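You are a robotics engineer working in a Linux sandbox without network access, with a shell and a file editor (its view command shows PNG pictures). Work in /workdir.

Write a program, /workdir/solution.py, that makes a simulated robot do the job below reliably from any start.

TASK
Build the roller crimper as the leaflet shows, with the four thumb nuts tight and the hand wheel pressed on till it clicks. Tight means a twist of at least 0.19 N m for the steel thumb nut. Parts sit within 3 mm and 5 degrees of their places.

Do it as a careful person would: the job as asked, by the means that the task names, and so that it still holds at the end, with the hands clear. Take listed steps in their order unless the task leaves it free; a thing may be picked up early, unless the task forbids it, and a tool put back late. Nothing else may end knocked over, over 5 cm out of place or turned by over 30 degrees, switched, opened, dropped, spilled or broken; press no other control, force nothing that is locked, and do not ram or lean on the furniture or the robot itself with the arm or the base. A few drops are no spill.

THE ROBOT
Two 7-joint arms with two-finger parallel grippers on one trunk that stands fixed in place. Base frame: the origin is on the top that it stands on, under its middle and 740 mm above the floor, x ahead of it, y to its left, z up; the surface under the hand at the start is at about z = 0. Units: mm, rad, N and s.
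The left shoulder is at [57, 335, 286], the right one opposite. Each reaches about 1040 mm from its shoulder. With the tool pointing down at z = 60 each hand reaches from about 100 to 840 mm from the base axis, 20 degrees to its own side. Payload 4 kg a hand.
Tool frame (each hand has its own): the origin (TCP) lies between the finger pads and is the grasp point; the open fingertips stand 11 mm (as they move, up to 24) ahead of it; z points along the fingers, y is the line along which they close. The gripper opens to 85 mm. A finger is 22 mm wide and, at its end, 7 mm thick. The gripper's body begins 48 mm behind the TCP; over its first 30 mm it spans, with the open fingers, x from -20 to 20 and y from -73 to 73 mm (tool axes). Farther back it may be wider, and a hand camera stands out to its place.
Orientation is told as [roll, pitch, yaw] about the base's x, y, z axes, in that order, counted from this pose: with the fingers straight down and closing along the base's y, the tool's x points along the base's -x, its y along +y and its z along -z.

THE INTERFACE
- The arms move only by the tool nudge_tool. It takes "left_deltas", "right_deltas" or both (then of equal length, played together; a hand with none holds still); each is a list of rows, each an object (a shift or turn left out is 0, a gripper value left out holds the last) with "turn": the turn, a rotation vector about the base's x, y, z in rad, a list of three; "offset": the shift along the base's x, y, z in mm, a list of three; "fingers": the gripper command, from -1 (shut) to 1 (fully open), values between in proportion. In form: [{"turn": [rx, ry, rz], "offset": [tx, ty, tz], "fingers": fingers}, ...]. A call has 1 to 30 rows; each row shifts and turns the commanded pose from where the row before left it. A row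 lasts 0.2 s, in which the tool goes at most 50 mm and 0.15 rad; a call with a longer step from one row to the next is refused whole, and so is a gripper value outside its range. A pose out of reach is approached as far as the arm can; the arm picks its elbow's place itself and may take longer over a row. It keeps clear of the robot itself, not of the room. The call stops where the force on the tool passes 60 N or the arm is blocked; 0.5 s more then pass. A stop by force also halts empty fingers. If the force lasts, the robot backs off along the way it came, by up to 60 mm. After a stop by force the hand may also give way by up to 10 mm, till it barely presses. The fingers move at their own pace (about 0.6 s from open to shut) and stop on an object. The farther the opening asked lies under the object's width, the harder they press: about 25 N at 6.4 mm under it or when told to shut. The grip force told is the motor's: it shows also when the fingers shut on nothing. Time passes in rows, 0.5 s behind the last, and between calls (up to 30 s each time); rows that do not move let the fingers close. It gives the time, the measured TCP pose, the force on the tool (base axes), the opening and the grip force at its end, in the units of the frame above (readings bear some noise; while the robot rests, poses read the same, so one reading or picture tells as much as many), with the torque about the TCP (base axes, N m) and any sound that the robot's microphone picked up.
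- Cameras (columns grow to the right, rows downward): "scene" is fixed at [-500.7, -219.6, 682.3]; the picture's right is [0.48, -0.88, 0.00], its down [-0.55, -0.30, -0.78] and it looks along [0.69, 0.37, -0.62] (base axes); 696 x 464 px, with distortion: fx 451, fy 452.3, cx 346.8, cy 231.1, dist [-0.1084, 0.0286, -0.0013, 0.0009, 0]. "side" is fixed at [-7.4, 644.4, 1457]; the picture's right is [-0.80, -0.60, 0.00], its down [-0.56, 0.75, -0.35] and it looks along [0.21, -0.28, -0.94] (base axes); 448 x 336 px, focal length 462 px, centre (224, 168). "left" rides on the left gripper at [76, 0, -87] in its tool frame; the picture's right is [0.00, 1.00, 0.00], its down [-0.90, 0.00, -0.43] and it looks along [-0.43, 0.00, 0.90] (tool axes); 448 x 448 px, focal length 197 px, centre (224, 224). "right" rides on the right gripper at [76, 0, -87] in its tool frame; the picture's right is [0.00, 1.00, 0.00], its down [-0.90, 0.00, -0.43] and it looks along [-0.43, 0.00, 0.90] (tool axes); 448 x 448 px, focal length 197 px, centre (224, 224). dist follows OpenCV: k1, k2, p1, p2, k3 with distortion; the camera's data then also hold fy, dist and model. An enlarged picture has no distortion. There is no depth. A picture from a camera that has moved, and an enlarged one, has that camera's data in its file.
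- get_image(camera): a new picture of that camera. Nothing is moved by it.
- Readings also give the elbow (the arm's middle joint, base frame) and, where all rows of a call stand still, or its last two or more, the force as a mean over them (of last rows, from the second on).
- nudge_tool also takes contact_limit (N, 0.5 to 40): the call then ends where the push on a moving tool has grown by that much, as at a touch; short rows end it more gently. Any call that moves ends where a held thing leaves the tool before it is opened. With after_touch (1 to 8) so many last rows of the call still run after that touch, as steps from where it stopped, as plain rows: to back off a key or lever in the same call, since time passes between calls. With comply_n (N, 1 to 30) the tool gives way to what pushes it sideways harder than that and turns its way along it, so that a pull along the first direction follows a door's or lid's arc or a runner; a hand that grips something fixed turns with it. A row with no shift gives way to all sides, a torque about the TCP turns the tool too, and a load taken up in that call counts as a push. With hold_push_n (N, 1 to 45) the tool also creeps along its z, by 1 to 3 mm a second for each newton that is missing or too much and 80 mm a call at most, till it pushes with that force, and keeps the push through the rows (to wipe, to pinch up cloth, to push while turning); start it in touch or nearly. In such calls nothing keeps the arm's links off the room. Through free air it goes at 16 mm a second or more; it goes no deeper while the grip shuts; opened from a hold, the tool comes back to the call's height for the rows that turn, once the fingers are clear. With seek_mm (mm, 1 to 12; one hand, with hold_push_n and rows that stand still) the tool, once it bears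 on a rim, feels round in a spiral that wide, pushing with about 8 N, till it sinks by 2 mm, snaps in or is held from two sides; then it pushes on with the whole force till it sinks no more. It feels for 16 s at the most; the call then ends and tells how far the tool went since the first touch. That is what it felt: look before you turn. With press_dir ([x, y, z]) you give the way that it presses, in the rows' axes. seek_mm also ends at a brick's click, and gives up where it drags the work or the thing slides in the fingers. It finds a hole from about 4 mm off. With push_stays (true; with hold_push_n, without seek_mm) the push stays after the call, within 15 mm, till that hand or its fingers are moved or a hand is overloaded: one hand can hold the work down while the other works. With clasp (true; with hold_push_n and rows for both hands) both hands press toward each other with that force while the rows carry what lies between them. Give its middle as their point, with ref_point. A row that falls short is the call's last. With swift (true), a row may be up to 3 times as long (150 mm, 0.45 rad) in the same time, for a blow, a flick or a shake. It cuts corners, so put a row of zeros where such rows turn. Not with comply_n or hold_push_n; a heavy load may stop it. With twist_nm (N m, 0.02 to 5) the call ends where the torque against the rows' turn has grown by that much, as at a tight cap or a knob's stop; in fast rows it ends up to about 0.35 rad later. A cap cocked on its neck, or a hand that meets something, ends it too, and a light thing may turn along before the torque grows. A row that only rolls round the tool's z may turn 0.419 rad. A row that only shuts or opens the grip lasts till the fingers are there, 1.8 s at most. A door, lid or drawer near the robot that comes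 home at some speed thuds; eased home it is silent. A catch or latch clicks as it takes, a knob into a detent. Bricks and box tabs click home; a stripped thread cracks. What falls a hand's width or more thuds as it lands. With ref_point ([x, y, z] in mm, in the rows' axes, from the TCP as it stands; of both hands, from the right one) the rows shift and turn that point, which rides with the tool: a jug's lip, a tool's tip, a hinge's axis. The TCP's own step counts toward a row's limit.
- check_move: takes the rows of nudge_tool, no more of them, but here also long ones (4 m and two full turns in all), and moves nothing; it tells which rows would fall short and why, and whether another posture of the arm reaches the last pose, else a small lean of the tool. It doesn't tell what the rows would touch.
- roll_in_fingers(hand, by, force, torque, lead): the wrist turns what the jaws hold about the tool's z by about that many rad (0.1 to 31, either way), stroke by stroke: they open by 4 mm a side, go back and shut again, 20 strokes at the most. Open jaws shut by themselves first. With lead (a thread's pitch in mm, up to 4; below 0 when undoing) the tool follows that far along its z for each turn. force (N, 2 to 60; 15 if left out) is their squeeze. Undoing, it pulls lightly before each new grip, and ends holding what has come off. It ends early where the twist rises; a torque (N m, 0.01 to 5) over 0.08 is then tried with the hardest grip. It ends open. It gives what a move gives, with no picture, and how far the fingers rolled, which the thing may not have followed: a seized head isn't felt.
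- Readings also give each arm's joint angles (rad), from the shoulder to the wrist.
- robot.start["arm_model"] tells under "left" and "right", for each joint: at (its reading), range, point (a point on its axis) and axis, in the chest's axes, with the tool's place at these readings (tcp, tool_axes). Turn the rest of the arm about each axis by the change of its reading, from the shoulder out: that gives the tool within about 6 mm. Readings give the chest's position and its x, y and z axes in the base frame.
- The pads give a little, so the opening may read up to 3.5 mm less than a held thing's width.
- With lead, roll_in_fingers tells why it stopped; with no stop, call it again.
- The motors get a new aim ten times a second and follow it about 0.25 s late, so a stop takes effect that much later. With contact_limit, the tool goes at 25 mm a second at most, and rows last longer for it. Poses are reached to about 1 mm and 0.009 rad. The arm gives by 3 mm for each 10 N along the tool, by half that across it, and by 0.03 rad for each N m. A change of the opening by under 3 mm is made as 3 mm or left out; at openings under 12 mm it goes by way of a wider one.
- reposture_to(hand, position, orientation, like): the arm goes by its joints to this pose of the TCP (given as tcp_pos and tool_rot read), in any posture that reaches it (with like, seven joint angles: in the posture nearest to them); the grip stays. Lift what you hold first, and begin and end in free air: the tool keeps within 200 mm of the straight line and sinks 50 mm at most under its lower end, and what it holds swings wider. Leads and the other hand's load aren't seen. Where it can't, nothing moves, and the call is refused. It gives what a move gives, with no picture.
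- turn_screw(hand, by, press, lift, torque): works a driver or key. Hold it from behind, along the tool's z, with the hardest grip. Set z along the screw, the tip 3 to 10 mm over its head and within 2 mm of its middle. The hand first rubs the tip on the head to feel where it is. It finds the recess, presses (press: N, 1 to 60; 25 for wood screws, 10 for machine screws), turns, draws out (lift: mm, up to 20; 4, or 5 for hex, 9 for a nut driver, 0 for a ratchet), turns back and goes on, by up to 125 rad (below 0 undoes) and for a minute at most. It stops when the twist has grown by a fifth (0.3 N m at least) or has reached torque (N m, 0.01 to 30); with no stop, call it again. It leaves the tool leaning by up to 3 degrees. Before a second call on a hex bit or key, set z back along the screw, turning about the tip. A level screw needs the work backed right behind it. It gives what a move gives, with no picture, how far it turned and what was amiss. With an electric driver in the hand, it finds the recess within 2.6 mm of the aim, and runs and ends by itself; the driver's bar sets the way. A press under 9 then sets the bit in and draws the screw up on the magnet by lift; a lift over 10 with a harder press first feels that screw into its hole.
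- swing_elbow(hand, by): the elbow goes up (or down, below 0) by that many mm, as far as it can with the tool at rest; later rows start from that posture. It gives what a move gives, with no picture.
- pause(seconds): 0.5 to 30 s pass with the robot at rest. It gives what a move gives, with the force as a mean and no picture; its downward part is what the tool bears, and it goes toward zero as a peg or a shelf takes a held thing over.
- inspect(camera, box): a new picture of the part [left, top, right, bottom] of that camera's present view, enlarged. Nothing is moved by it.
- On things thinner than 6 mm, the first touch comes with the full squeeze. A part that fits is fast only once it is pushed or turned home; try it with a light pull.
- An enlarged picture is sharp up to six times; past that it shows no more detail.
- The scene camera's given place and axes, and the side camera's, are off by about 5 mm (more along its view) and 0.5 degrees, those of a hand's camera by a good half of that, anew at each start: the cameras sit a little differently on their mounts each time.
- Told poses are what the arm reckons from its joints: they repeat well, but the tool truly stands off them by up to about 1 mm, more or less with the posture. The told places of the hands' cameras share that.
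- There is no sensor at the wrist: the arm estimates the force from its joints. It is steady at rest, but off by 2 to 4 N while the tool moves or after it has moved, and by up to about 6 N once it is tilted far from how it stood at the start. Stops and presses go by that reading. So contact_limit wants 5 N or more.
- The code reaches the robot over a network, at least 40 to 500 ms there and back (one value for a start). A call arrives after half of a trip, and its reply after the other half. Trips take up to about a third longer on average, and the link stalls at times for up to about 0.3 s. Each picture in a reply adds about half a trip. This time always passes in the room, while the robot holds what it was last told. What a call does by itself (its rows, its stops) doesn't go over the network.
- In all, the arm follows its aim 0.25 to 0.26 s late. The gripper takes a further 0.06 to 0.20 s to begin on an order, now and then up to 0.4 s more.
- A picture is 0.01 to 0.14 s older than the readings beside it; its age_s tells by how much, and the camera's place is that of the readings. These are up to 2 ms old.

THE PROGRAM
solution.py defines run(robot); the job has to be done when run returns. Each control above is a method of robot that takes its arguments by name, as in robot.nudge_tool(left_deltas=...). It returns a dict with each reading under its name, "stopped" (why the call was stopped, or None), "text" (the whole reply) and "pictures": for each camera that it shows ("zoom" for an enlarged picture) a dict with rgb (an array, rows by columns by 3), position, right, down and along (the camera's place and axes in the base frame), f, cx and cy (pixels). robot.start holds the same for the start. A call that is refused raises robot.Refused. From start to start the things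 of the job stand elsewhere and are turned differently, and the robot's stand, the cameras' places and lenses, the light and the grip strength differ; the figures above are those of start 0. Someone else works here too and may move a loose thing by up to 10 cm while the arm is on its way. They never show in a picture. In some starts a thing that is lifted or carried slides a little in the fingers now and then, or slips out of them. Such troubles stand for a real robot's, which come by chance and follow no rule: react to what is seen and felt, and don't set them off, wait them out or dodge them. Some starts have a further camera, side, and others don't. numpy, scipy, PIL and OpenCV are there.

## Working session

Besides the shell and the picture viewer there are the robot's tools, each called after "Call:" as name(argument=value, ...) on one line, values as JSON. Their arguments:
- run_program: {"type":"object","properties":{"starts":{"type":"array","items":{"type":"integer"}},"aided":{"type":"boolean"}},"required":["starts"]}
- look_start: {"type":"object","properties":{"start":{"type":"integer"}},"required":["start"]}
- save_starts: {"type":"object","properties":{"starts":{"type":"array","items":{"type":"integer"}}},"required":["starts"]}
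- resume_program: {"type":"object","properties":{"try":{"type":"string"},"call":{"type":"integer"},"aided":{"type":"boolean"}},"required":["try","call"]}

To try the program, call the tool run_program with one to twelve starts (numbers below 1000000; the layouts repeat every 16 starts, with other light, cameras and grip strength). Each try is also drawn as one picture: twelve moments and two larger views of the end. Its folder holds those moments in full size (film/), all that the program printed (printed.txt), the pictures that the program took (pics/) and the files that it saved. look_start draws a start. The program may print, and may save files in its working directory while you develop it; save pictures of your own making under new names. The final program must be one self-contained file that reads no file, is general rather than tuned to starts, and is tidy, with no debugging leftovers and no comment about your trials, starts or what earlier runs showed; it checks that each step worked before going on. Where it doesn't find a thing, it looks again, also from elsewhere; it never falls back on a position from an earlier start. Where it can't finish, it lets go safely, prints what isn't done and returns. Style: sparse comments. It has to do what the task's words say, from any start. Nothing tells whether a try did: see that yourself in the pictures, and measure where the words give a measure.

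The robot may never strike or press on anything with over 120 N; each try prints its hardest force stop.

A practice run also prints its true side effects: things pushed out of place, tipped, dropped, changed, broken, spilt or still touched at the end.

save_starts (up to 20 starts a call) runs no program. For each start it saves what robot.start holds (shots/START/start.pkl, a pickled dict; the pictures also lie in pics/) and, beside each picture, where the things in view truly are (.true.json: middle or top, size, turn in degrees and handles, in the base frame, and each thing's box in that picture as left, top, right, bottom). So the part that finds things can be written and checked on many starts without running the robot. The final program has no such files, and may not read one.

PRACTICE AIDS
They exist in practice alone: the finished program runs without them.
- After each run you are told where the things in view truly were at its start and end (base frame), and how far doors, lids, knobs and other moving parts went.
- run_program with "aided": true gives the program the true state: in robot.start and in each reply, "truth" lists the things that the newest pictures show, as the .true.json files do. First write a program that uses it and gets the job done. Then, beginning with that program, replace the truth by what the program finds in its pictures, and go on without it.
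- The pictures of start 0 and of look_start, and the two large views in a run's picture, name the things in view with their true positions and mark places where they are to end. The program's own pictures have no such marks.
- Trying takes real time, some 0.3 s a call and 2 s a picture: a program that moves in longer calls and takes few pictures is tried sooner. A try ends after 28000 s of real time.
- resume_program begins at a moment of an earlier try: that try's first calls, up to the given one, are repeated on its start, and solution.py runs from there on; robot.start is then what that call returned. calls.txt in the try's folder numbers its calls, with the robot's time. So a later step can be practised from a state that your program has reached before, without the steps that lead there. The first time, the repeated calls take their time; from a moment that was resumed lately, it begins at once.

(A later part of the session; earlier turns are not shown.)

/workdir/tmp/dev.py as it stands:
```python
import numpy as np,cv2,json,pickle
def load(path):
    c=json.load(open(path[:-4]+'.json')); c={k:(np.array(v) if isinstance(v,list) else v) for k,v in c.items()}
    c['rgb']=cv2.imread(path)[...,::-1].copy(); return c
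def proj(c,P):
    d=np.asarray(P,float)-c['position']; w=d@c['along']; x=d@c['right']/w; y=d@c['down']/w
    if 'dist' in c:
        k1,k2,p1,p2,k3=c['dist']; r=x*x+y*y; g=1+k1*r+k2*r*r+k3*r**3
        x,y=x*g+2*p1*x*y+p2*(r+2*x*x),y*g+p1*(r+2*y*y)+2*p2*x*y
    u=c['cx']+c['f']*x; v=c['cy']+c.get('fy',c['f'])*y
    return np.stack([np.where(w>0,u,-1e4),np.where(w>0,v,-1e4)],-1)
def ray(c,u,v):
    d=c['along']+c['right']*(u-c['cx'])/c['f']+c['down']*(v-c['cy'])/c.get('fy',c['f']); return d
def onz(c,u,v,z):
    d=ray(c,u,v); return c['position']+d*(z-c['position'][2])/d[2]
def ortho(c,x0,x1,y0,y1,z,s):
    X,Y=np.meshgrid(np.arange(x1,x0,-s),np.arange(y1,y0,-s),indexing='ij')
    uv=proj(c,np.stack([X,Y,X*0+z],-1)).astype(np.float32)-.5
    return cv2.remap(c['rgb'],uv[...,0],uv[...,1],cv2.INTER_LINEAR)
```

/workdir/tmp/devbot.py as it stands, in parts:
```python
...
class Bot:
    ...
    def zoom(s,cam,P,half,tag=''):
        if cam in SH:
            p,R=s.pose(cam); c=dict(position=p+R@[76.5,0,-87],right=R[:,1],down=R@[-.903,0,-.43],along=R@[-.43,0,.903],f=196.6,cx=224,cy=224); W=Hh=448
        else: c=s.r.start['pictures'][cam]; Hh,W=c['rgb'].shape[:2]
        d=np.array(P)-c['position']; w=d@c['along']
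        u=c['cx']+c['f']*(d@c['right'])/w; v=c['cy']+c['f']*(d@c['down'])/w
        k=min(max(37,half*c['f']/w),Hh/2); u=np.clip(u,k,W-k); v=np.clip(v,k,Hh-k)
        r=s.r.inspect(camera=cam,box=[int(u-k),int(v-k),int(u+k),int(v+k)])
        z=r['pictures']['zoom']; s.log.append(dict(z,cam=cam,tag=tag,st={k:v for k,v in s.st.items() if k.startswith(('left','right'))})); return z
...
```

View /workdir/tmp/a.png

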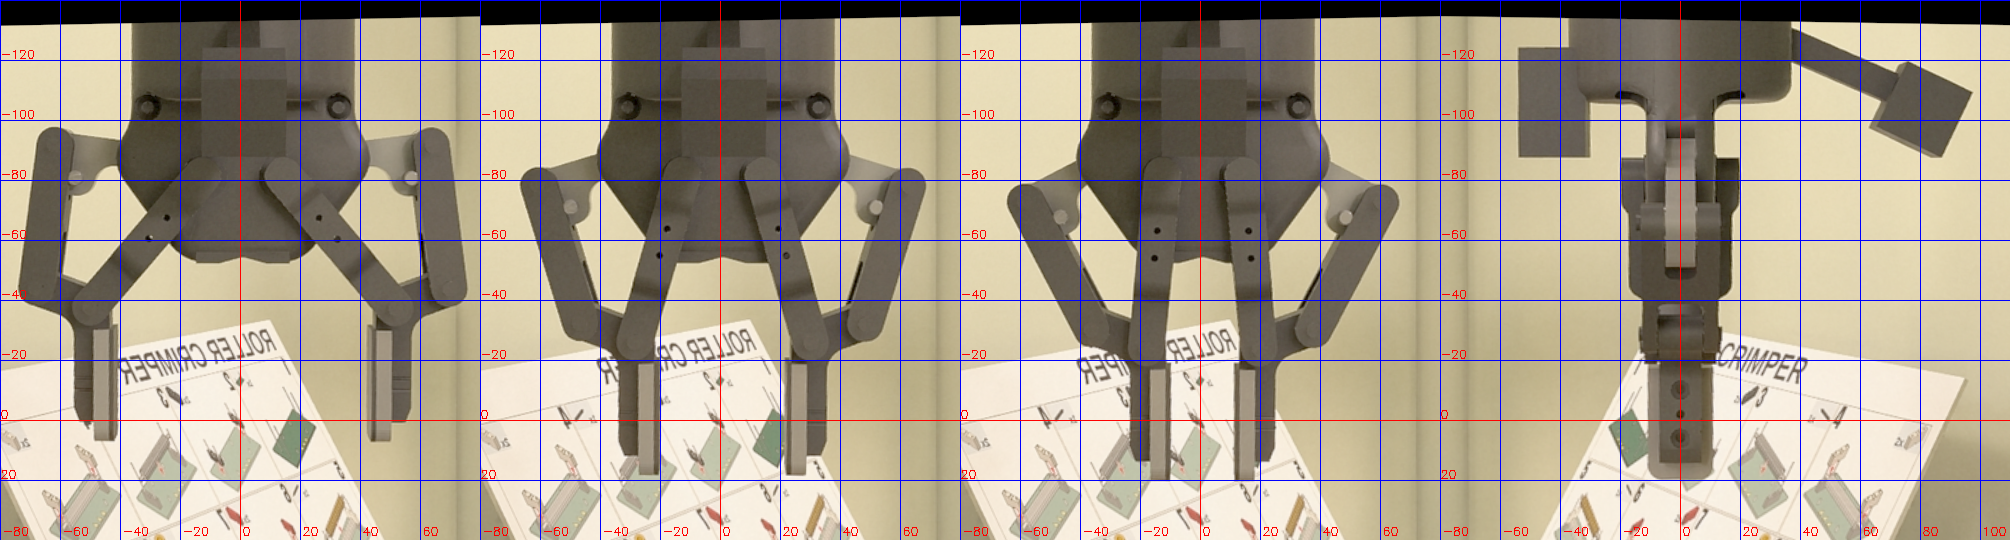

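```bash
cd /workdir; cat > tmp/g.py <<'E'
import sys; sys.path.insert(0,'tmp')
from dev import *
L=pickle.load(open('runs/006_start5/log.pkl','rb'))
out=[]
for i in (3,14):
    z=L[i]; k=3
    im=ortho(z,230,440,-90,250,8,1/k)
    for x in range(240,440,20): cv2.line(im,(0,(440-x)*k),(2000,(440-x)*k),(0,0,255)); cv2.putText(im,str(x),(0,(440-x)*k-2),0,.4,(255,0,0))
    for y in range(-80,250,20): cv2.line(im,((250-y)*k,0),((250-y)*k,999),(0,0,255)); cv2.putText(im,str(y),((250-y)*k,12),0,.4,(255,0,0))
    out.append(im); print(z['position'])
cv2.imwrite('tmp/a.png',np.vstack(out)[...,::-1])
E
python3 tmp/g.py
```

```text
[399.6  99.5 286.6]
[248.  104.1 286.4]
```

View /workdir/tmp/a.png

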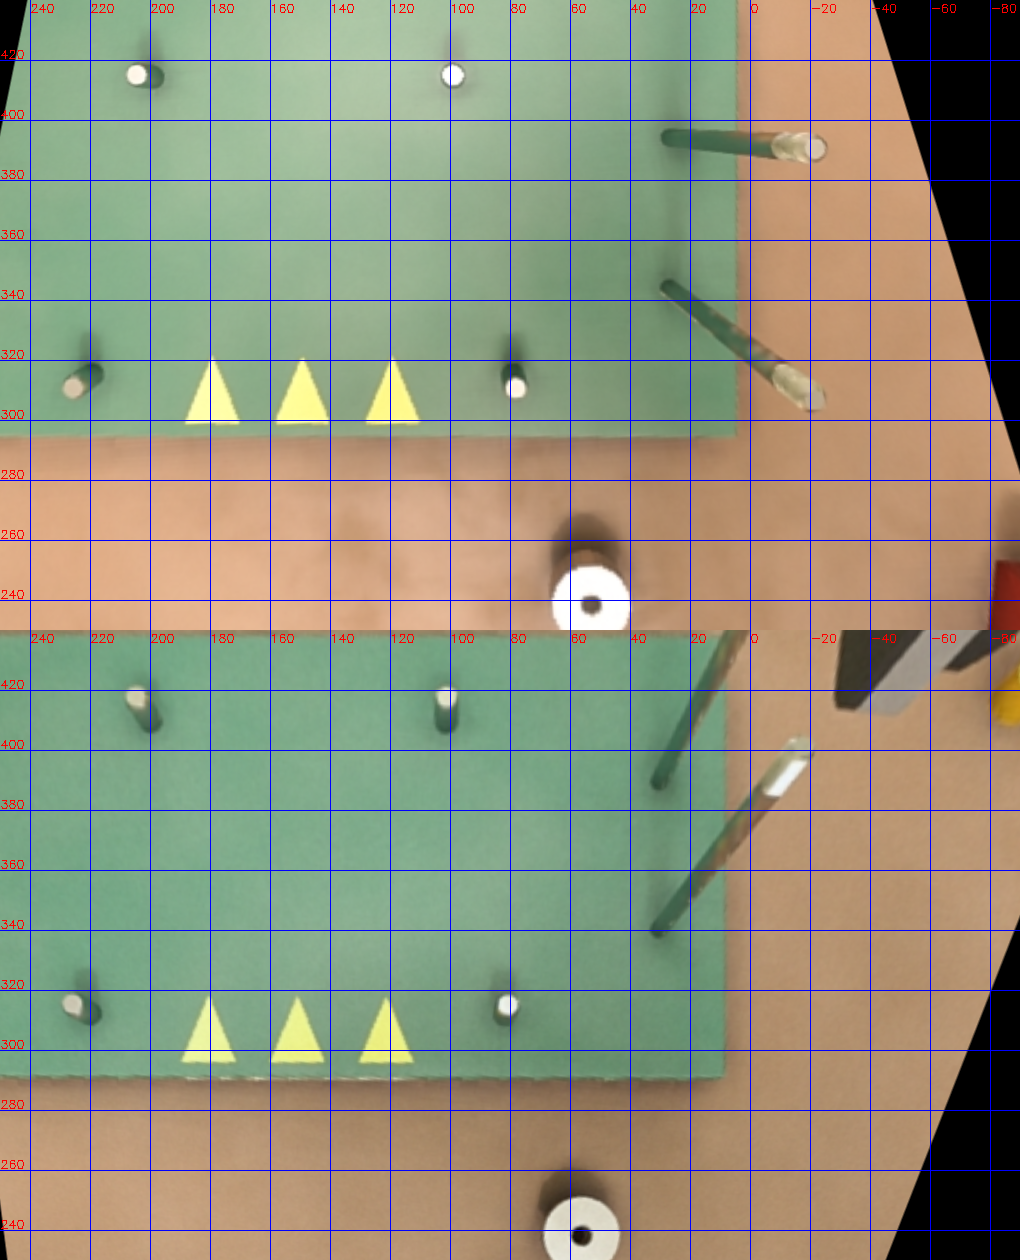

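```bash
cd /workdir; cat > tmp/vis0.py <<'E'
import numpy as np, cv2, pickle
from scipy.spatial.transform import Rotation
def turn(v): return cv2.Rodrigues(np.asarray(v,float))[0]
def rz(a): return turn([0,0,a])
def unit(v): return v/np.maximum(np.linalg.norm(v,axis=-1,keepdims=True),1e-9)
class View:
    def __init__(s,pic):
        s.rgb=pic['rgb'].astype(np.float32); s.p=np.array(pic['position'],float)
        s.R=Rotation.from_matrix(np.array([pic['right'],pic['down'],pic['along']]).T).as_matrix()
        s.f=pic['f']; s.c=np.array([pic['cx'],pic['cy']])-.5
    def eye(s,m): return s.p+s.R@m[:3]
    def project(s,P,m=np.zeros(6)):
        d=(P-s.eye(m))@(s.R@turn(m[3:])); return s.c+s.f*d[...,:2]/d[...,2:]
    def sample(s,uv):
        uv=uv.astype(np.float32); return cv2.remap(s.rgb,uv[...,0],uv[...,1],cv2.INTER_LINEAR,borderMode=cv2.BORDER_REPLICATE)
def snap(v,uv,t,tone,reach):
    n=np.stack([-t[:,1],t[:,0]],1)
    s=np.arange(-reach-3,reach+3.01,.5)
    g=uv[:,None]+s[None,:,None]*n[:,None]
    strip=sum(v.sample(g+k*t[:,None]) for k in (-1,0,1))/3
    d=strip[:,4:]-strip[:,:-4]; s=s[2:-2]
    sc=np.where(np.any(tone,1)[:,None],np.einsum('nsc,nc->ns',d,tone),np.linalg.norm(d,axis=2))
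    j=np.argmax((sc*(1-.5*(s/(reach+2))**2))[:,4:-4],1)+4
    win=np.take_along_axis(sc,j[:,None]+np.arange(-4,5),1); pk=win[:,4]
    w=np.maximum(win-.5*pk[:,None],0)+1e-9
    off=s[j]+(w@np.arange(-2,2.1,.5))/w.sum(1)
    h,wd=v.rgb.shape[:2]
    ok=(uv>2).all(1)&(uv[:,0]<wd-3)&(uv[:,1]<h-3)
    return uv+off[:,None]*n,n,pk*ok
def line(a,b,step=2.,trim=1.):
    a,b=np.array(a,float),np.array(b,float); L=np.linalg.norm(b-a); n=step
    k=np.linspace(trim/L,1-trim/L,n)[:,None]
    return a+k*(b-a),np.tile((b-a)/L,(n,1))
def ring(c,r,n=16):
    a=np.arange(n)*2*np.pi/n; e=np.stack([np.cos(a),np.sin(a),0*a],1)
    return np.array(c)+r*e,np.stack([-e[:,1],e[:,0],0*a],1)
E
cat > tmp/ba.py <<'E'
import sys; sys.path.insert(0,'tmp')
from vis0 import *
from scipy.optimize import least_squares
L=pickle.load(open('runs/006_start5/log.pkl','rb'))[:28]
mode=sys.argv[1]
if mode=='tcp':
    for z in L:
        h=z['cam']; s=z['st']; R=Rotation.from_euler('xyz',s[h+'_tool_rot']).as_matrix()@np.diag([-1,1,-1])
        z['position']=s[h+'_tcp_pos']+R@[76.3,0,-87]; z['right']=R[:,1]; z['down']=R@[-.9028,0,-.43]; z['along']=R@[-.43,0,.9028]
V=[View(z) for z in L]
G=dict(x=368,y=150,yaw=-np.pi/2,z=8,hx=144,y0=-75,y1=75,tx=30,tw=9,t0=-70,t1=-48,sx=122,sy=25,sr=3,px=70,py=-54,qx=50,qy=46,pz=22,pr=3.5,sz=120,st=2.4)
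K=list(G)
def model(g,eye):
    E=[]; z=g['z']; c=[(-g['hx'],g['y0'],z),(g['hx'],g['y0'],z),(g['hx'],g['y1'],z),(-g['hx'],g['y1'],z)]
    for i in range(4):
        a,b=np.array(c[i]),np.array(c[(i+1)%4]); out=np.cross(b-a,[0,0,1])
        E.append((*line(a,b,40,3),[.7,-.7,0],(eye-a)@out<0,0))
    for x in (-g['tx'],0,g['tx']):
        c=[(x-g['tw'],g['t0'],z),(x+g['tw'],g['t0'],z),(x,g['t1'],z)]
        for i in range(3): E.append((*line(c[i],c[(i+1)%3],8,3),[-.85,-.5,0],True,1))
    for x,y in ((g['px'],g['py']),(g['qx'],g['qy'])):
        for s in (-1,1): E.append((*ring([s*x,y,g['pz']],g['pr'],12),[-.9,-.2,-.4],True,2))
    for sx in (-1,1):
        for sy in (-1,1):
            c=np.array([sx*g['sx'],sy*g['sy'],0]); d=unit((c-eye)*[1,1,0]); e=np.cross(d,[0,0,1])
            for s in (-1,1): E.append((*line(c+s*g['sr']*e+[0,0,12],c+s*g['sr']*e+[0,0,118],20),[0,0,0],True,3))
            P,T=ring(c+[0,0,g['sz']],g['st'],12); E.append((P,T,[0,0,0],True,4))
    return [np.concatenate(a) for a in zip(*[(P,T,np.tile(t,(len(P),1)),np.full(len(P),v),np.full(len(P),k)) for P,T,t,v,k in E])]
def unpack(x): return dict(zip(K,x)),{'right':x[len(K):len(K)+6],'left':x[len(K)+6:len(K)+12]}
poses={}
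for z in L: poses.setdefault((z['cam'],tuple(z['st'][z['cam']+'_tcp_pos'])),len(poses))
pid=[poses[(z['cam'],tuple(z['st'][z['cam']+'_tcp_pos']))] for z in L]
def proj(x,i,full=False):
    g,m=unpack(x); v=V[i]; m=m[L[i]['cam']]+x[len(K)+12+6*pid[i]:][:6]; R=rz(g['yaw']); o=np.array([g['x'],g['y'],0])
    P,T,tone,vis,kind=model(g,R.T@(v.p-o)); W=P@R.T+o; uv=v.project(W,m)
    return (uv,unit(v.project(W+.05*T@R.T,m)-uv),tone,vis,kind) if full else uv
x=np.r_[list(G.values()),np.zeros(12+6*len(poses))]; x0=x.copy()
sig=np.r_[np.full(len(K),20.),np.tile([4,4,4,.01,.01,.01],2),np.tile(np.array([.4,.4,.4,.001,.001,.001])*float(sys.argv[2]),len(poses))]
for it,reach in enumerate((7,6,5,3,2,1.5,1,1,1)):
    A=np.diag(1/sig**2); b=A@(x0-x); st=[]
    for i,v in enumerate(V):
        uv,t,tone,vis,kind=proj(x,i,True); r=reach*v.f/376
        tgt,n,pk=snap(v,uv,t,tone,r); res=((tgt-uv)*n).sum(1)
        w=(pk>12)*vis/(1+(res/(.3*r))**2)/.5**2*((kind<2)|(it>2))*np.where(kind>=3,.2,1)
        J=np.zeros((len(uv),len(x)))
        for j in [*range(len(K)+12),*range(len(K)+12+6*pid[i],len(K)+18+6*pid[i])]:
            e=x.copy(); e[j]+=1e-4; J[:,j]=((proj(e,i)-uv)*n).sum(1)/1e-4
        A+=J.T@(w[:,None]*J); b+=J.T@(w*res); st.append(np.median(np.abs(res[(w>0)&(kind<2)])) if ((w>0)&(kind<2)).any() else 0)
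    x+=np.linalg.solve(A,b)
print(np.round(st,2)); g,m=unpack(x); print({k:round(float(v),3) for k,v in g.items()}); np.set_printoptions(suppress=True,precision=4,linewidth=150); print(m); print(x[len(K)+12:].reshape(-1,6)*[1,1,1,1e3,1e3,1e3])
ims=[]
for i in (1,4,7,10,15,18):
    im=cv2.resize(L[i]['rgb'],None,fx=2,fy=2,interpolation=cv2.INTER_CUBIC); uv,t,tone,vis,kind=proj(x,i,True)
    for p in uv[vis]: cv2.circle(im,tuple((16*(2*p+.5)).astype(int)),12,(255,0,255),-1,cv2.LINE_AA,4)
    ims.append(im)
cv2.imwrite('tmp/a.png',np.hstack([ims[0],ims[2]])[...,::-1])
E
python3 tmp/ba.py cam .01 | head -5; python3 tmp/ba.py tcp .01 | head -5;  python3 tmp/ba.py cam 1
```

```text
[0.26 0.96 0.29 0.2  0.32 0.22 0.37 0.42 0.54 0.29 0.6  0.26 0.39 0.28
 0.39 0.77 0.35 0.31 0.28 0.45 0.22 0.22 0.32 0.25 0.23 0.44 0.18 0.29]
{'x': 367.298, 'y': 150.044, 'yaw': -1.571, 'z': -2.224, 'hx': 144.593, 'y0': -74.72, 'y1': 74.766, 'tx': 30.064, 'tw': 9.343, 't0': -69.985, 't1': -47.176, 'sx': 121.715, 'sy': 24.973, 'sr': 2.879, 'px': 69.855, 'py': -53.83, 'qx': 49.955, 'qy': 45.101, 'pz': 12.107, 'pr': 3.059, 'sz': 119.7, 'st': 2.559}
{'right': array([-0.8497, -3.0567,  9.9931,  0.0005,  0.001 , -0.0047]), 'left': array([-1.5559, -2.9549,  6.0432, -0.0031,  0.0017, -0.0008])}
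[[ 0.0022  0.004   0.0004 -0.0084  0.0044  0.0002]
[0.58 1.75 0.6  0.52 1.09 0.24 0.54 1.24 0.81 0.29 0.59 0.25 0.74 0.3
 0.46 1.01 0.64 0.21 0.56 0.43 0.34 1.2  0.26 0.26 0.44 0.3  0.19 0.23]
{'x': 367.717, 'y': 150.401, 'yaw': -1.567, 'z': 3.99, 'hx': 144.384, 'y0': -74.658, 'y1': 74.604, 'tx': 29.995, 'tw': 9.356, 't0': -70.025, 't1': -47.183, 'sx': 121.869, 'sy': 25.06, 'sr': 2.869, 'px': 69.912, 'py': -53.885, 'qx': 49.946, 'qy': 45.085, 'pz': 17.848, 'pr': 3.084, 'sz': 115.248, 'st': 2.114}
{'right': array([-0.4186,  0.2669,  4.3278,  0.0016, -0.0008, -0.0056]), 'left': array([-1.6992, -1.2887,  1.4255, -0.0046,  0.0014, -0.0013])}
[[ 0.0034  0.0044  0.     -0.0095  0.0066 -0.0006]
[0.11 0.16 0.11 0.1  0.07 0.14 0.1  0.04 0.11 0.09 0.15 0.11 0.05 0.18
 0.08 0.07 0.1  0.13 0.09 0.12 0.11 0.05 0.18 0.1  0.07 0.09 0.07 0.07]
{'x': 367.547, 'y': 150.141, 'yaw': -1.571, 'z': 7.025, 'hx': 144.313, 'y0': -74.672, 'y1': 74.521, 'tx': 29.989, 'tw': 9.23, 't0': -69.982, 't1': -47.42, 'sx': 121.742, 'sy': 24.962, 'sr': 2.928, 'px': 69.842, 'py': -53.872, 'qx': 49.891, 'qy': 44.941, 'pz': 20.993, 'pr': 3.072, 'sz': 118.877, 'st': 2.023}
{'right': array([-0.7126,  0.2279,  2.4492, -0.0013, -0.    , -0.0011]), 'left': array([-1.6848,  0.6409, -1.8133, -0.004 ,  0.0022, -0.0026])}
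[[ 0.2394 -0.2108  0.4632 -1.8693  0.0971 -0.2101]
 [ 0.1376  0.3573 -0.008   0.3831 -1.3982 -0.5392]
 [-0.258  -0.0404 -0.487   1.3009  0.2024  0.5009]
 [ 0.0171 -0.3852 -0.0033  0.1164  1.3031  0.2167]
 [ 0.0165 -0.2503 -0.2125  0.5867 -0.1089  0.3559]
 [-0.1597  0.5316  0.2722 -0.5309 -0.0961 -0.3356]
 [-0.2895  0.3972 -0.037  -0.2323  0.8014  0.408 ]
 [-0.3941 -0.3394  0.3787 -1.1656 -0.5833 -0.9893]
 [ 0.3611 -0.0975  0.0201  0.9769 -0.6701 -0.1495]
 [ 0.4072  0.0553 -0.2996  0.2435  0.3978  0.6072]
 [ 0.1359 -0.245  -0.1936  0.3844  0.593   0.5671]
 [-0.2374  0.2359  0.1132 -0.2467 -0.5167 -0.4695]]
```

```bash
cd /workdir; cat >> tmp/dev.py <<'E'
def plane(z,o,ea,eb,ra,rb,k,grid,gamma=.7):
    """rectify picture z on plane o+a*ea+b*eb; b up"""
    A,B=np.meshgrid(np.arange(ra[0],ra[1],1/k),np.arange(rb[1],rb[0],-1/k))
    P=np.array(o,float)+A[...,None]*np.array(ea,float)+B[...,None]*np.array(eb,float)
    uv=proj(z,P).astype(np.float32)-.5
    im=cv2.remap(z['rgb'],uv[...,0],uv[...,1],cv2.INTER_CUBIC); im=(255*(im/255.)**gamma).astype(np.uint8); g=im.copy()
    for a in np.arange(np.ceil(ra[0]/grid)*grid,ra[1],grid):
        u=int((a-ra[0])*k); cv2.line(g,(u,0),(u,9999),(0,0,255) if a else (255,0,0),1)
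    for b in np.arange(np.ceil(rb[0]/grid)*grid,rb[1],grid):
        v=int((rb[1]-b)*k); cv2.line(g,(0,v),(9999,v),(0,0,255) if b else (255,0,0),1)
    im=cv2.addWeighted(im,.65,g,.35,0)
    for a in np.arange(np.ceil(ra[0]/grid)*grid,ra[1],grid): cv2.putText(im,str(int(a)),(int((a-ra[0])*k)+1,10),0,.33,(255,0,0))
    for b in np.arange(np.ceil(rb[0]/grid)*grid,rb[1],grid): cv2.putText(im,str(int(b)),(0,int((rb[1]-b)*k)-2),0,.33,(255,0,0))
    return im
def show(ims,cols=None,name='tmp/a.png'):
    cols=cols or len(ims); rows=[ims[i:i+cols] for i in range(0,len(ims),cols)]
    rows=[np.hstack([np.pad(m,((0,max(q.shape[0] for q in r)-m.shape[0]),(0,2),(0,0))) for m in r]) for r in rows]
    cv2.imwrite('/workdir/'+name,np.vstack([np.pad(r,((0,2),(0,max(q.shape[1] for q in rows)-r.shape[1]),(0,0))) for r in rows])[...,::-1])
def shot(i,cam): return pickle.load(open(f'/workdir/shots/{i}/start.pkl','rb'))['pictures'][cam]
E
python3 - <<'E'
import sys; sys.path.insert(0,'tmp')
from dev import *
show([plane(shot(4,'side'),[0,0,0],[1,0,0],[0,0,1],(-450,150),(-20,1100),.6,100),
plane(shot(15,'side'),[0,0,0],[1,0,0],[0,0,1],(-450,150),(-20,1100),.6,100),
plane(shot(5,'side'),[0,0,0],[1,0,0],[0,0,1],(-150,100),(-20,300),2,20),
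plane(shot(1,'side'),[0,0,90],[1,0,0],[0,1,0],(-150,100),(-100,100),2,20)])
E
```

```text
(no output)
```

View /workdir/tmp/a.png

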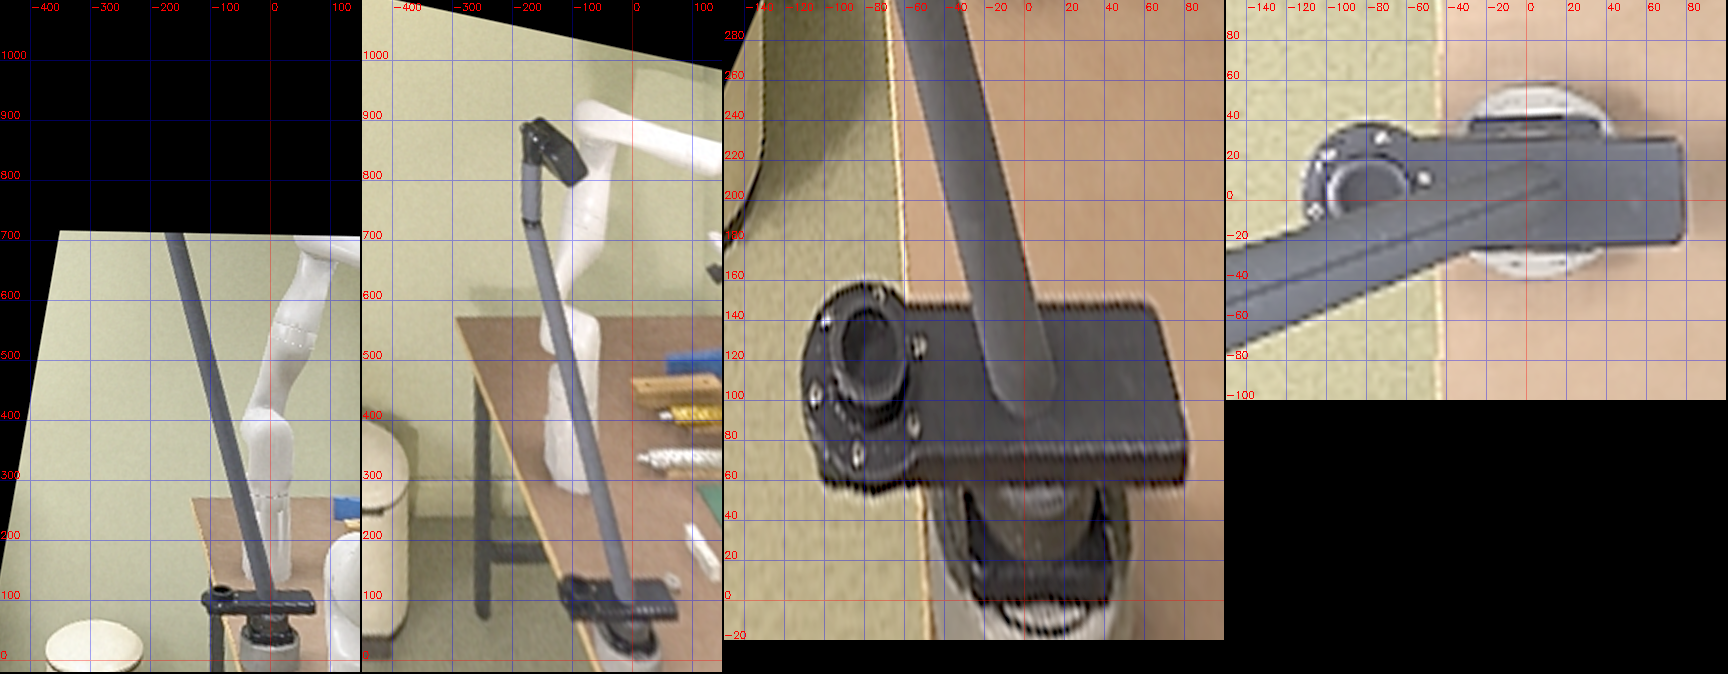

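```bash
cd /workdir; python3 - <<'E'
import sys; sys.path.insert(0,'tmp')
from dev import *
from scipy.optimize import least_squares
a,b=shot(0,'scene'),shot(0,'side')
P=[]
for p,q in (((470,75),(147,23)),((571,143),(275,12)),((488,250),(277,97)),((414,163),(157,108))):
    r=least_squares(lambda x:np.r_[proj(a,x)-p,proj(b,x)-q],[500,0,100.]); P.append(r.x); print(r.x.round(),r.fun.round(1))
print(np.linalg.norm(P[0]-P[1]),np.linalg.norm(P[2]-P[3]),np.linalg.norm(P[1]-P[2]),np.linalg.norm((P[1]-P[2])[:2]))
d='runs/004_start1/pics/'
W=[load(d+f'{i:03d}_zoom.png') for i in (31,37,42,47)]
# wheel: red disc centre, bore centre
print([w['position'] for w in W])
ims=[plane(W[0],[0,0,30],[0,1,0],[-1,0,0],(-310,-220),(-420,-310),4,10)]
ims+=[plane(W[1],[0,-278,0],[1,0,0],[0,0,1],(315,405),(-30,80),4,10),plane(W[2],[0,-254,0],[1,0,0],[0,0,1],(315,405),(-30,80),4,10)]
R=[load(d+f'{i:03d}_zoom.png') for i in (19,21,22,23)]; L=load(d+'018_left.png')
ims+=[plane(L,[0,0,23],[0,1,0],[-1,0,0],(290,480),(-600,-200),1.5,20)]
ims+=[plane(R[2],[0,0,23],[0,1,0],[-1,0,0],(385,455),(-350,-270),5,10),plane(R[3],[0,0,23],[0,1,0],[-1,0,0],(390,460),(-600,-500),5,10),plane(R[0],[0,0,23],[0,1,0],[-1,0,0],(305,375),(-310,-220),5,10),plane(R[1],[0,0,23],[0,1,0],[-1,0,0],(320,390),(-520,-440),5,10)]
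show(ims,4)
E
```

```text
[738.  56. 269.] [ 3.4 -1.9 -0.7  4.4]
[ 453. -236.  260.] [ 0.6 -0.3 -0.2  1. ]
[ 339. -132.    8.] [-1.3  0.6  0.1 -2.3]
[648. 168.   1.] [ 0.8 -0.4 -0.   1.1]
408.0549589661884 430.6339323196009 295.1421210974355 154.41876365324725
[array([ 282.8, -269.9,  207.6]), array([ 283.9, -379.6,  183.4]), array([ 282.6, -141.9,  181.4]), array([ 179.8, -251.4,  192.7])]
```

View /workdir/tmp/a.png

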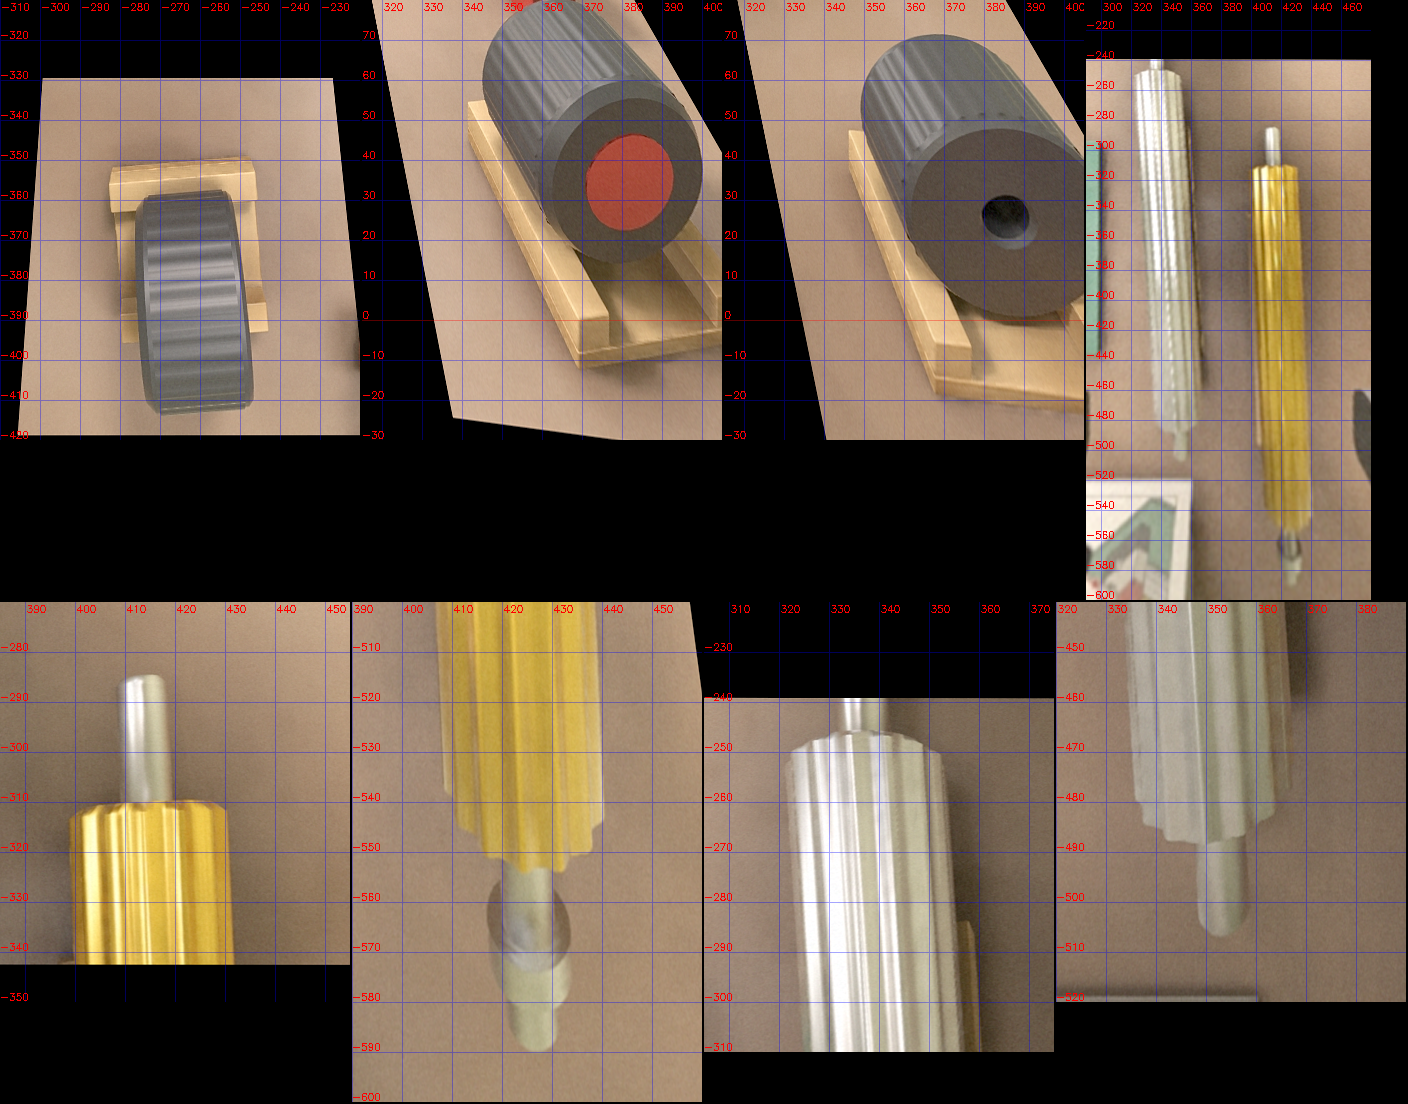

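Call:
save_starts(starts=[16,17,18,19,20,21,22,23,24,25,26,27,28,29,30,31,32,33,34,35])

```text
shots/16: start.pkl, pics/000_scene.true.json, pics/000_right.true.json, pics/000_left.true.json, pics/000_side.true.json
shots/17: start.pkl, pics/000_scene.true.json, pics/000_right.true.json, pics/000_left.true.json, pics/000_side.true.json
shots/18: start.pkl, pics/000_scene.true.json, pics/000_right.true.json, pics/000_left.true.json, pics/000_side.true.json
shots/19: start.pkl, pics/000_scene.true.json, pics/000_right.true.json, pics/000_left.true.json, pics/000_side.true.json
shots/20: start.pkl, pics/000_scene.true.json, pics/000_right.true.json, pics/000_left.true.json, pics/000_side.true.json
shots/21: start.pkl, pics/000_scene.true.json, pics/000_right.true.json, pics/000_left.true.json, pics/000_side.true.json
shots/22: start.pkl, pics/000_scene.true.json, pics/000_right.true.json, pics/000_left.true.json, pics/000_side.true.json
shots/23: start.pkl, pics/000_scene.true.json, pics/000_right.true.json, pics/000_left.true.json, pics/000_side.true.json
shots/24: start.pkl, pics/000_scene.true.json, pics/000_right.true.json, pics/000_left.true.json, pics/000_side.true.json
shots/25: start.pkl, pics/000_scene.true.json, pics/000_right.true.json, pics/000_left.true.json, pics/000_side.true.json
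shots/26: start.pkl, pics/000_scene.true.json, pics/000_right.true.json, pics/000_left.true.json, pics/000_side.true.json
shots/27: start.pkl, pics/000_scene.true.json, pics/000_right.true.json, pics/000_left.true.json, pics/000_side.true.json
shots/28: start.pkl, pics/000_scene.true.json, pics/000_right.true.json, pics/000_left.true.json, pics/000_side.true.json
shots/29: start.pkl, pics/000_scene.true.json, pics/000_right.true.json, pics/000_left.true.json, pics/000_side.true.json
shots/30: start.pkl, pics/000_scene.true.json, pics/000_right.true.json, pics/000_left.true.json, pics/000_side.true.json
shots/31: start.pkl, pics/000_scene.true.json, pics/000_right.true.json, pics/000_left.true.json, pics/000_side.true.json
shots/32: start.pkl, pics/000_scene.true.json, pics/000_right.true.json, pics/000_left.true.json, pics/000_side.true.json
shots/33: start.pkl, pics/000_scene.true.json, pics/000_right.true.json, pics/000_left.true.json, pics/000_side.true.json
shots/34: start.pkl, pics/000_scene.true.json, pics/000_right.true.json, pics/000_left.true.json, pics/000_side.true.json
shots/35: start.pkl, pics/000_scene.true.json, pics/000_right.true.json, pics/000_left.true.json, pics/000_side.true.json
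```

```bash
cd /workdir; python3 - <<'E'
import sys; sys.path.insert(0,'tmp')
from dev import *
ims=[]
for i in range(36):
    ims.append(cv2.resize(shot(i,'right')['rgb'][:300],None,fx=.62,fy=.62,interpolation=cv2.INTER_AREA))
show(ims,6)
for i in range(16,36):
    s=pickle.load(open(f'shots/{i}/start.pkl','rb')); t=pickle.load(open(f'shots/{i%16}/start.pkl','rb'))
    A=json.load(open(f'shots/{i}/pics/000_scene.true.json'))['things']; B=json.load(open(f'shots/{i%16}/pics/000_scene.true.json'))['things']
    print(i,list(s['pictures']),np.abs(np.array([a['centre'] for a in A])-[b['centre'] for b in B]).max(),s['right_tcp_pos'],t['right_tcp_pos'],s['pictures']['right']['f'],s['pictures']['scene']['position'])
L=pickle.load(open('runs/006_start5/log.pkl','rb'))
for P in ([300,80,8],[420,60,8],[260,120,0]):
    print([z['rgb'][int(v)-2:int(v)+3,int(u)-2:int(u)+3].mean((0,1)).round() for z in L[3:12] for u,v in [proj(z,P)] if 3<u<445 and 3<v<445])
E
```

```text
16 ['scene', 'right', 'left', 'side'] 0.0 [452.2, 83.9, 278.5] [371.5, 58.8, 272.4] 196.6 [-588.9 -172.  1175.4]
17 ['scene', 'right', 'left', 'side'] 0.0 [458.1, -34.6, 246.6] [372.9, -54.4, 327.3] 196.6 [ 284.9 -930.   352.5]
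18 ['scene', 'right', 'left', 'side'] 0.0 [492.4, -230.6, 275.8] [492.1, -231.4, 249.0] 196.6 [-141.4 -351.5  963.9]
19 ['scene', 'right', 'left', 'side'] 0.0 [483.9, -246.7, 238.9] [496.0, -224.0, 302.8] 196.6 [-171.3  -38.5 1462.6]
20 ['scene', 'right', 'left', 'side'] 0.0 [444.6, -117.4, 296.0] [433.1, -155.6, 267.5] 196.6 [  498.5 -1034.5   849.9]
21 ['scene', 'right', 'left', 'side'] 0.0 [489.6, -235.9, 310.3] [494.4, -227.6, 297.1] 196.6 [-258.2  794.3 1217.2]
22 ['scene', 'right', 'left', 'side'] 1.0 [375.4, -24.8, 330.7] [456.7, -54.3, 277.7] 196.6 [-453.2  -13.6  788.9]
23 ['scene', 'right', 'left', 'side'] 0.0 [449.0, -98.6, 281.9] [365.1, -92.3, 344.2] 196.6 [ -34.3   81.2 1226.9]
24 ['scene', 'right', 'left', 'side'] 0.0 [429.8, -616.6, 319.4] [415.7, -499.9, 306.8] 196.6 [ 214.2 -854.6  886.6]
25 ['scene', 'right', 'left', 'side'] 0.0 [499.4, -214.7, 304.3] [499.6, -214.7, 297.1] 196.6 [ 374.  -708.7  836.4]
26 ['scene', 'right', 'left', 'side'] 0.0 [444.7, -115.7, 250.2] [434.1, -149.9, 266.0] 196.6 [ 503.  -607.1  745.2]
27 ['scene', 'right', 'left', 'side'] 0.0 [372.3, 54.9, 347.0] [374.6, 36.7, 273.2] 196.6 [ 548.3 -713.3  507.7]
28 ['scene', 'right', 'left', 'side'] 0.0 [366.7, -83.6, 347.8] [456.6, -53.2, 240.8] 196.6 [ 560.3 -660.7  702.2]
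29 ['scene', 'right', 'left', 'side'] 0.0 [368.8, 73.3, 331.8] [375.4, 24.9, 280.9] 196.6 [ 551.7 -694.8  684.1]
30 ['scene', 'right', 'left', 'side'] 0.0 [489.3, -238.0, 280.9] [414.3, -200.3, 342.0] 196.6 [ -86.5 -295.6 1000.2]
31 ['scene', 'right', 'left', 'side'] 0.0 [450.3, -92.4, 308.0] [450.4, -93.0, 319.2] 196.6 [ 510.  -840.   381.2]
32 ['scene', 'right', 'left', 'side'] 828.0 [371.4, 56.4, 255.4] [371.5, 58.8, 272.4] 196.6 [-330.8  124.8 1000.3]
33 ['scene', 'right', 'left', 'side'] 0.0 [374.4, -35.1, 347.6] [372.9, -54.4, 327.3] 196.6 [ 587.2 -736.5  726.2]
34 ['scene', 'right', 'left', 'side'] 0.0 [488.6, -239.2, 249.8] [492.1, -231.4, 249.0] 196.6 [ -42.9 -363.9  997.6]
35 ['scene', 'right', 'left', 'side'] 0.0 [480.1, -254.8, 331.3] [496.0, -224.0, 302.8] 196.6 [-135.8   93.9 1117. ]
[array([145., 162., 133.]), array([102., 131.,  99.]), array([103., 131., 100.])]
[array([152., 178., 146.]), array([118., 152., 118.]), array([119., 150., 118.]), array([124., 156., 123.])]
[array([217., 173., 141.]), array([174., 134., 102.]), array([178., 137., 104.]), array([173., 133., 100.])]
```

View /workdir/tmp/a.png

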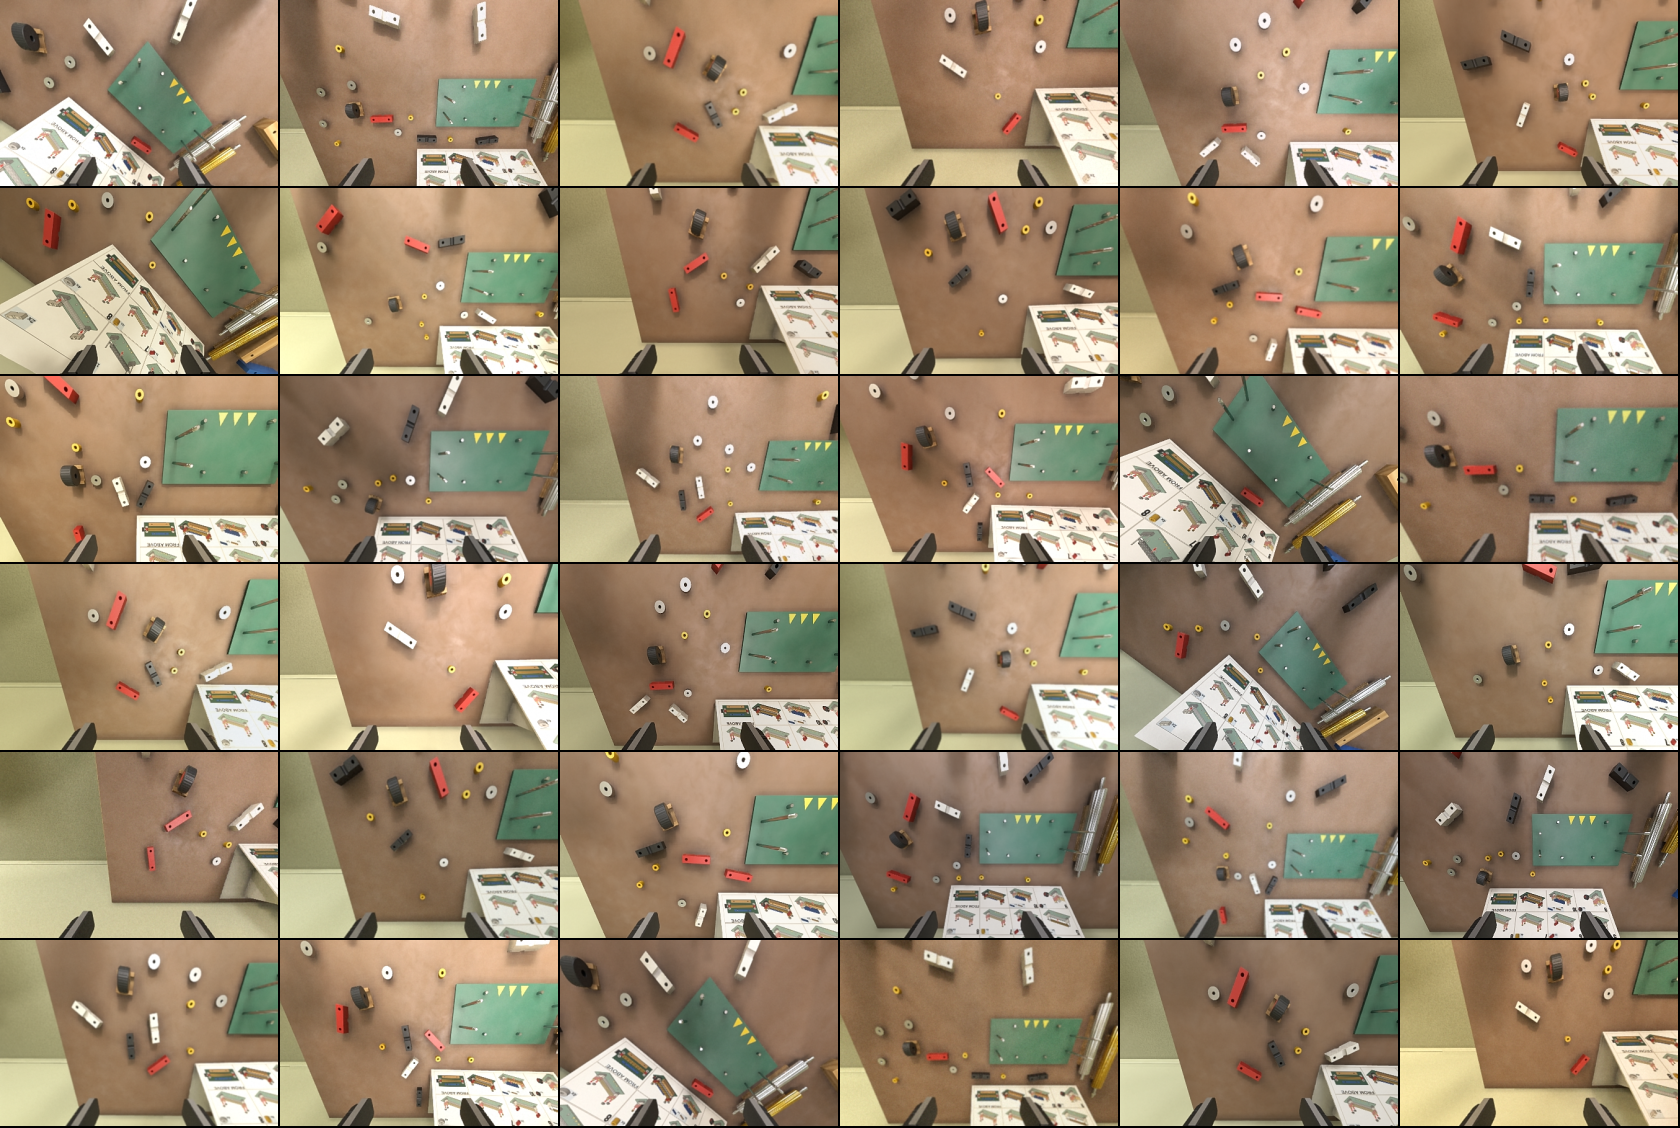

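```bash
cd /workdir; python3 - <<'E'
import sys; sys.path.insert(0,'tmp')
from dev import *
import collections
print([(t['name'],t['centre'],t['size'],t['yaw'],t['tilt'],t['foot_top_z']) for t in json.load(open('shots/32/pics/000_scene.true.json'))['things']][-5:])
S=collections.defaultdict(list); ref=[]
def feat(c): c=np.log(np.array(c,float)+8); return np.array([c[...,0]-c[...,1],c[...,2]-c[...,1],c[...,1]]).T
for i in range(36):
  s=pickle.load(open(f'shots/{i}/start.pkl','rb'))
  for cam in ('left','right'):
    z=s['pictures'][cam]; im=cv2.GaussianBlur(z['rgb'],(3,3),.6)
    F=feat(im[:250].reshape(-1,3)); m=(F[:,0]>.1)&(F[:,0]<.45)&(F[:,1]<-.02)&(F[:,1]>-.5); t=np.median(F[m],0); ref.append(t)
    S['table'].append(F[m][::200]-t)
    g=(F[:,0]-t[0]<-.35)&(F[:,1]-t[1]<.3)
    if g.sum()>2000: S['plate'].append(F[g][::50]-t)
    for th in json.load(open(f'shots/{i}/pics/000_{cam}.true.json'))['things']:
        if 'box' not in th or th['box'][3]>255 or min(th['box'])<2 or th['box'][2]>446: continue
        c=np.array(th['centre'][:2]+[th['foot_top_z'][1]]); n=th['name']
        x0,y0,x1,y1=th['box']; 
        if 'bush' in n or 'nut' in n: P=[c+(5.8 if 'bush' in n else 8.5)*np.array([np.cos(a),np.sin(a),0]) for a in np.arange(0,6.2,.5)]
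        else:
            a=np.radians(th['yaw']+(90 if th['size'][1]==70 or 'roller' in n else 0)); P=[c+k*np.array([np.cos(a),np.sin(a),0]) for k in (-14,-11,11,14)]
        uv=proj(z,np.array(P)).astype(int); f=feat(im[uv[:,1],uv[:,0]])-t
        S[n].append(np.median(f,0)[None])
print('ref',np.percentile(ref,[0,10,50,90,100],axis=0).T.round(2).tolist())
for n,v in S.items():
    v=np.concatenate(v); print(n,len(v),np.percentile(v,[2,15,50,85,98],axis=0).T.round(2).tolist())
E
```

```text
[('feed table', [475.0, 500.0, 20.0], [200.0, 36.0, 40.0], -133.0, 0, [0.0, 40.0]), ('depth stop', [732.0, 396.0, 26.0], [160.0, 18.0, 52.0], 54.0, 0, [0.0, 52.0]), ('steel thumb nut', [-96.0, 0.0, 7.0], [25.0, 25.0, 14.0], -41.0, 0, [0.0, 14.0]), ('steel thumb nut', [-72.0, 105.0, 7.0], [25.0, 25.0, 14.0], -161.0, 0, [0.0, 14.0]), ('steel thumb nut', [300.0, -176.0, 7.0], [25.0, 25.0, 14.0], -148.0, 0, [0.0, 14.0])]
ref [[0.15, 0.18, 0.21, 0.25, 0.28], [-0.33, -0.28, -0.23, -0.18, -0.14], [4.6, 4.71, 4.87, 5.04, 5.17]]
table 27049 [[-0.09, -0.02, -0.0, 0.02, 0.04], [-0.2, -0.04, 0.0, 0.03, 0.07], [-0.53, -0.2, 0.0, 0.14, 0.3]]
plate 18367 [[-0.59, -0.55, -0.49, -0.42, -0.37], [-0.03, 0.01, 0.04, 0.08, 0.1], [-0.23, 0.01, 0.16, 0.3, 0.4]]
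plain roller 19 [[-0.21, -0.2, -0.19, -0.17, -0.16], [0.07, 0.09, 0.15, 0.17, 0.18], [0.12, 0.18, 0.31, 0.5, 0.65]]
feed table 15 [[-0.12, -0.04, 0.01, 0.03, 0.04], [-0.28, -0.27, -0.23, -0.15, -0.07], [0.15, 0.18, 0.33, 0.43, 0.49]]
double bearing block 49 [[-0.26, -0.23, -0.2, -0.18, -0.17], [0.12, 0.14, 0.18, 0.24, 0.26], [0.45, 0.54, 0.66, 0.74, 0.86]]
bearing cap 57 [[0.04, 0.54, 0.75, 0.84, 0.89], [-0.0, 0.03, 0.07, 0.14, 0.18], [-0.69, -0.58, -0.47, -0.18, 0.37]]
lower bearing block 43 [[-0.2, -0.19, -0.18, -0.17, -0.14], [0.1, 0.13, 0.16, 0.18, 0.19], [-0.77, -0.61, -0.44, -0.27, -0.1]]
depth stop 6 [[-0.75, -0.75, -0.73, -0.69, -0.67], [0.61, 0.63, 0.65, 0.66, 0.67], [-0.07, -0.06, -0.03, 0.04, 0.09]]
spring bush 163 [[-0.15, -0.11, -0.03, 0.02, 0.06], [-1.01, -0.68, -0.5, -0.31, -0.17], [-0.09, 0.11, 0.31, 0.46, 0.6]]
steel thumb nut 60 [[-0.21, -0.19, -0.17, -0.16, -0.13], [0.02, 0.06, 0.14, 0.2, 0.23], [0.01, 0.19, 0.38, 0.54, 0.63]]
drive roller 12 [[-0.13, -0.11, -0.06, 0.01, 0.03], [-1.06, -0.88, -0.49, -0.16, -0.02], [-0.01, 0.03, 0.18, 0.42, 0.47]]
```

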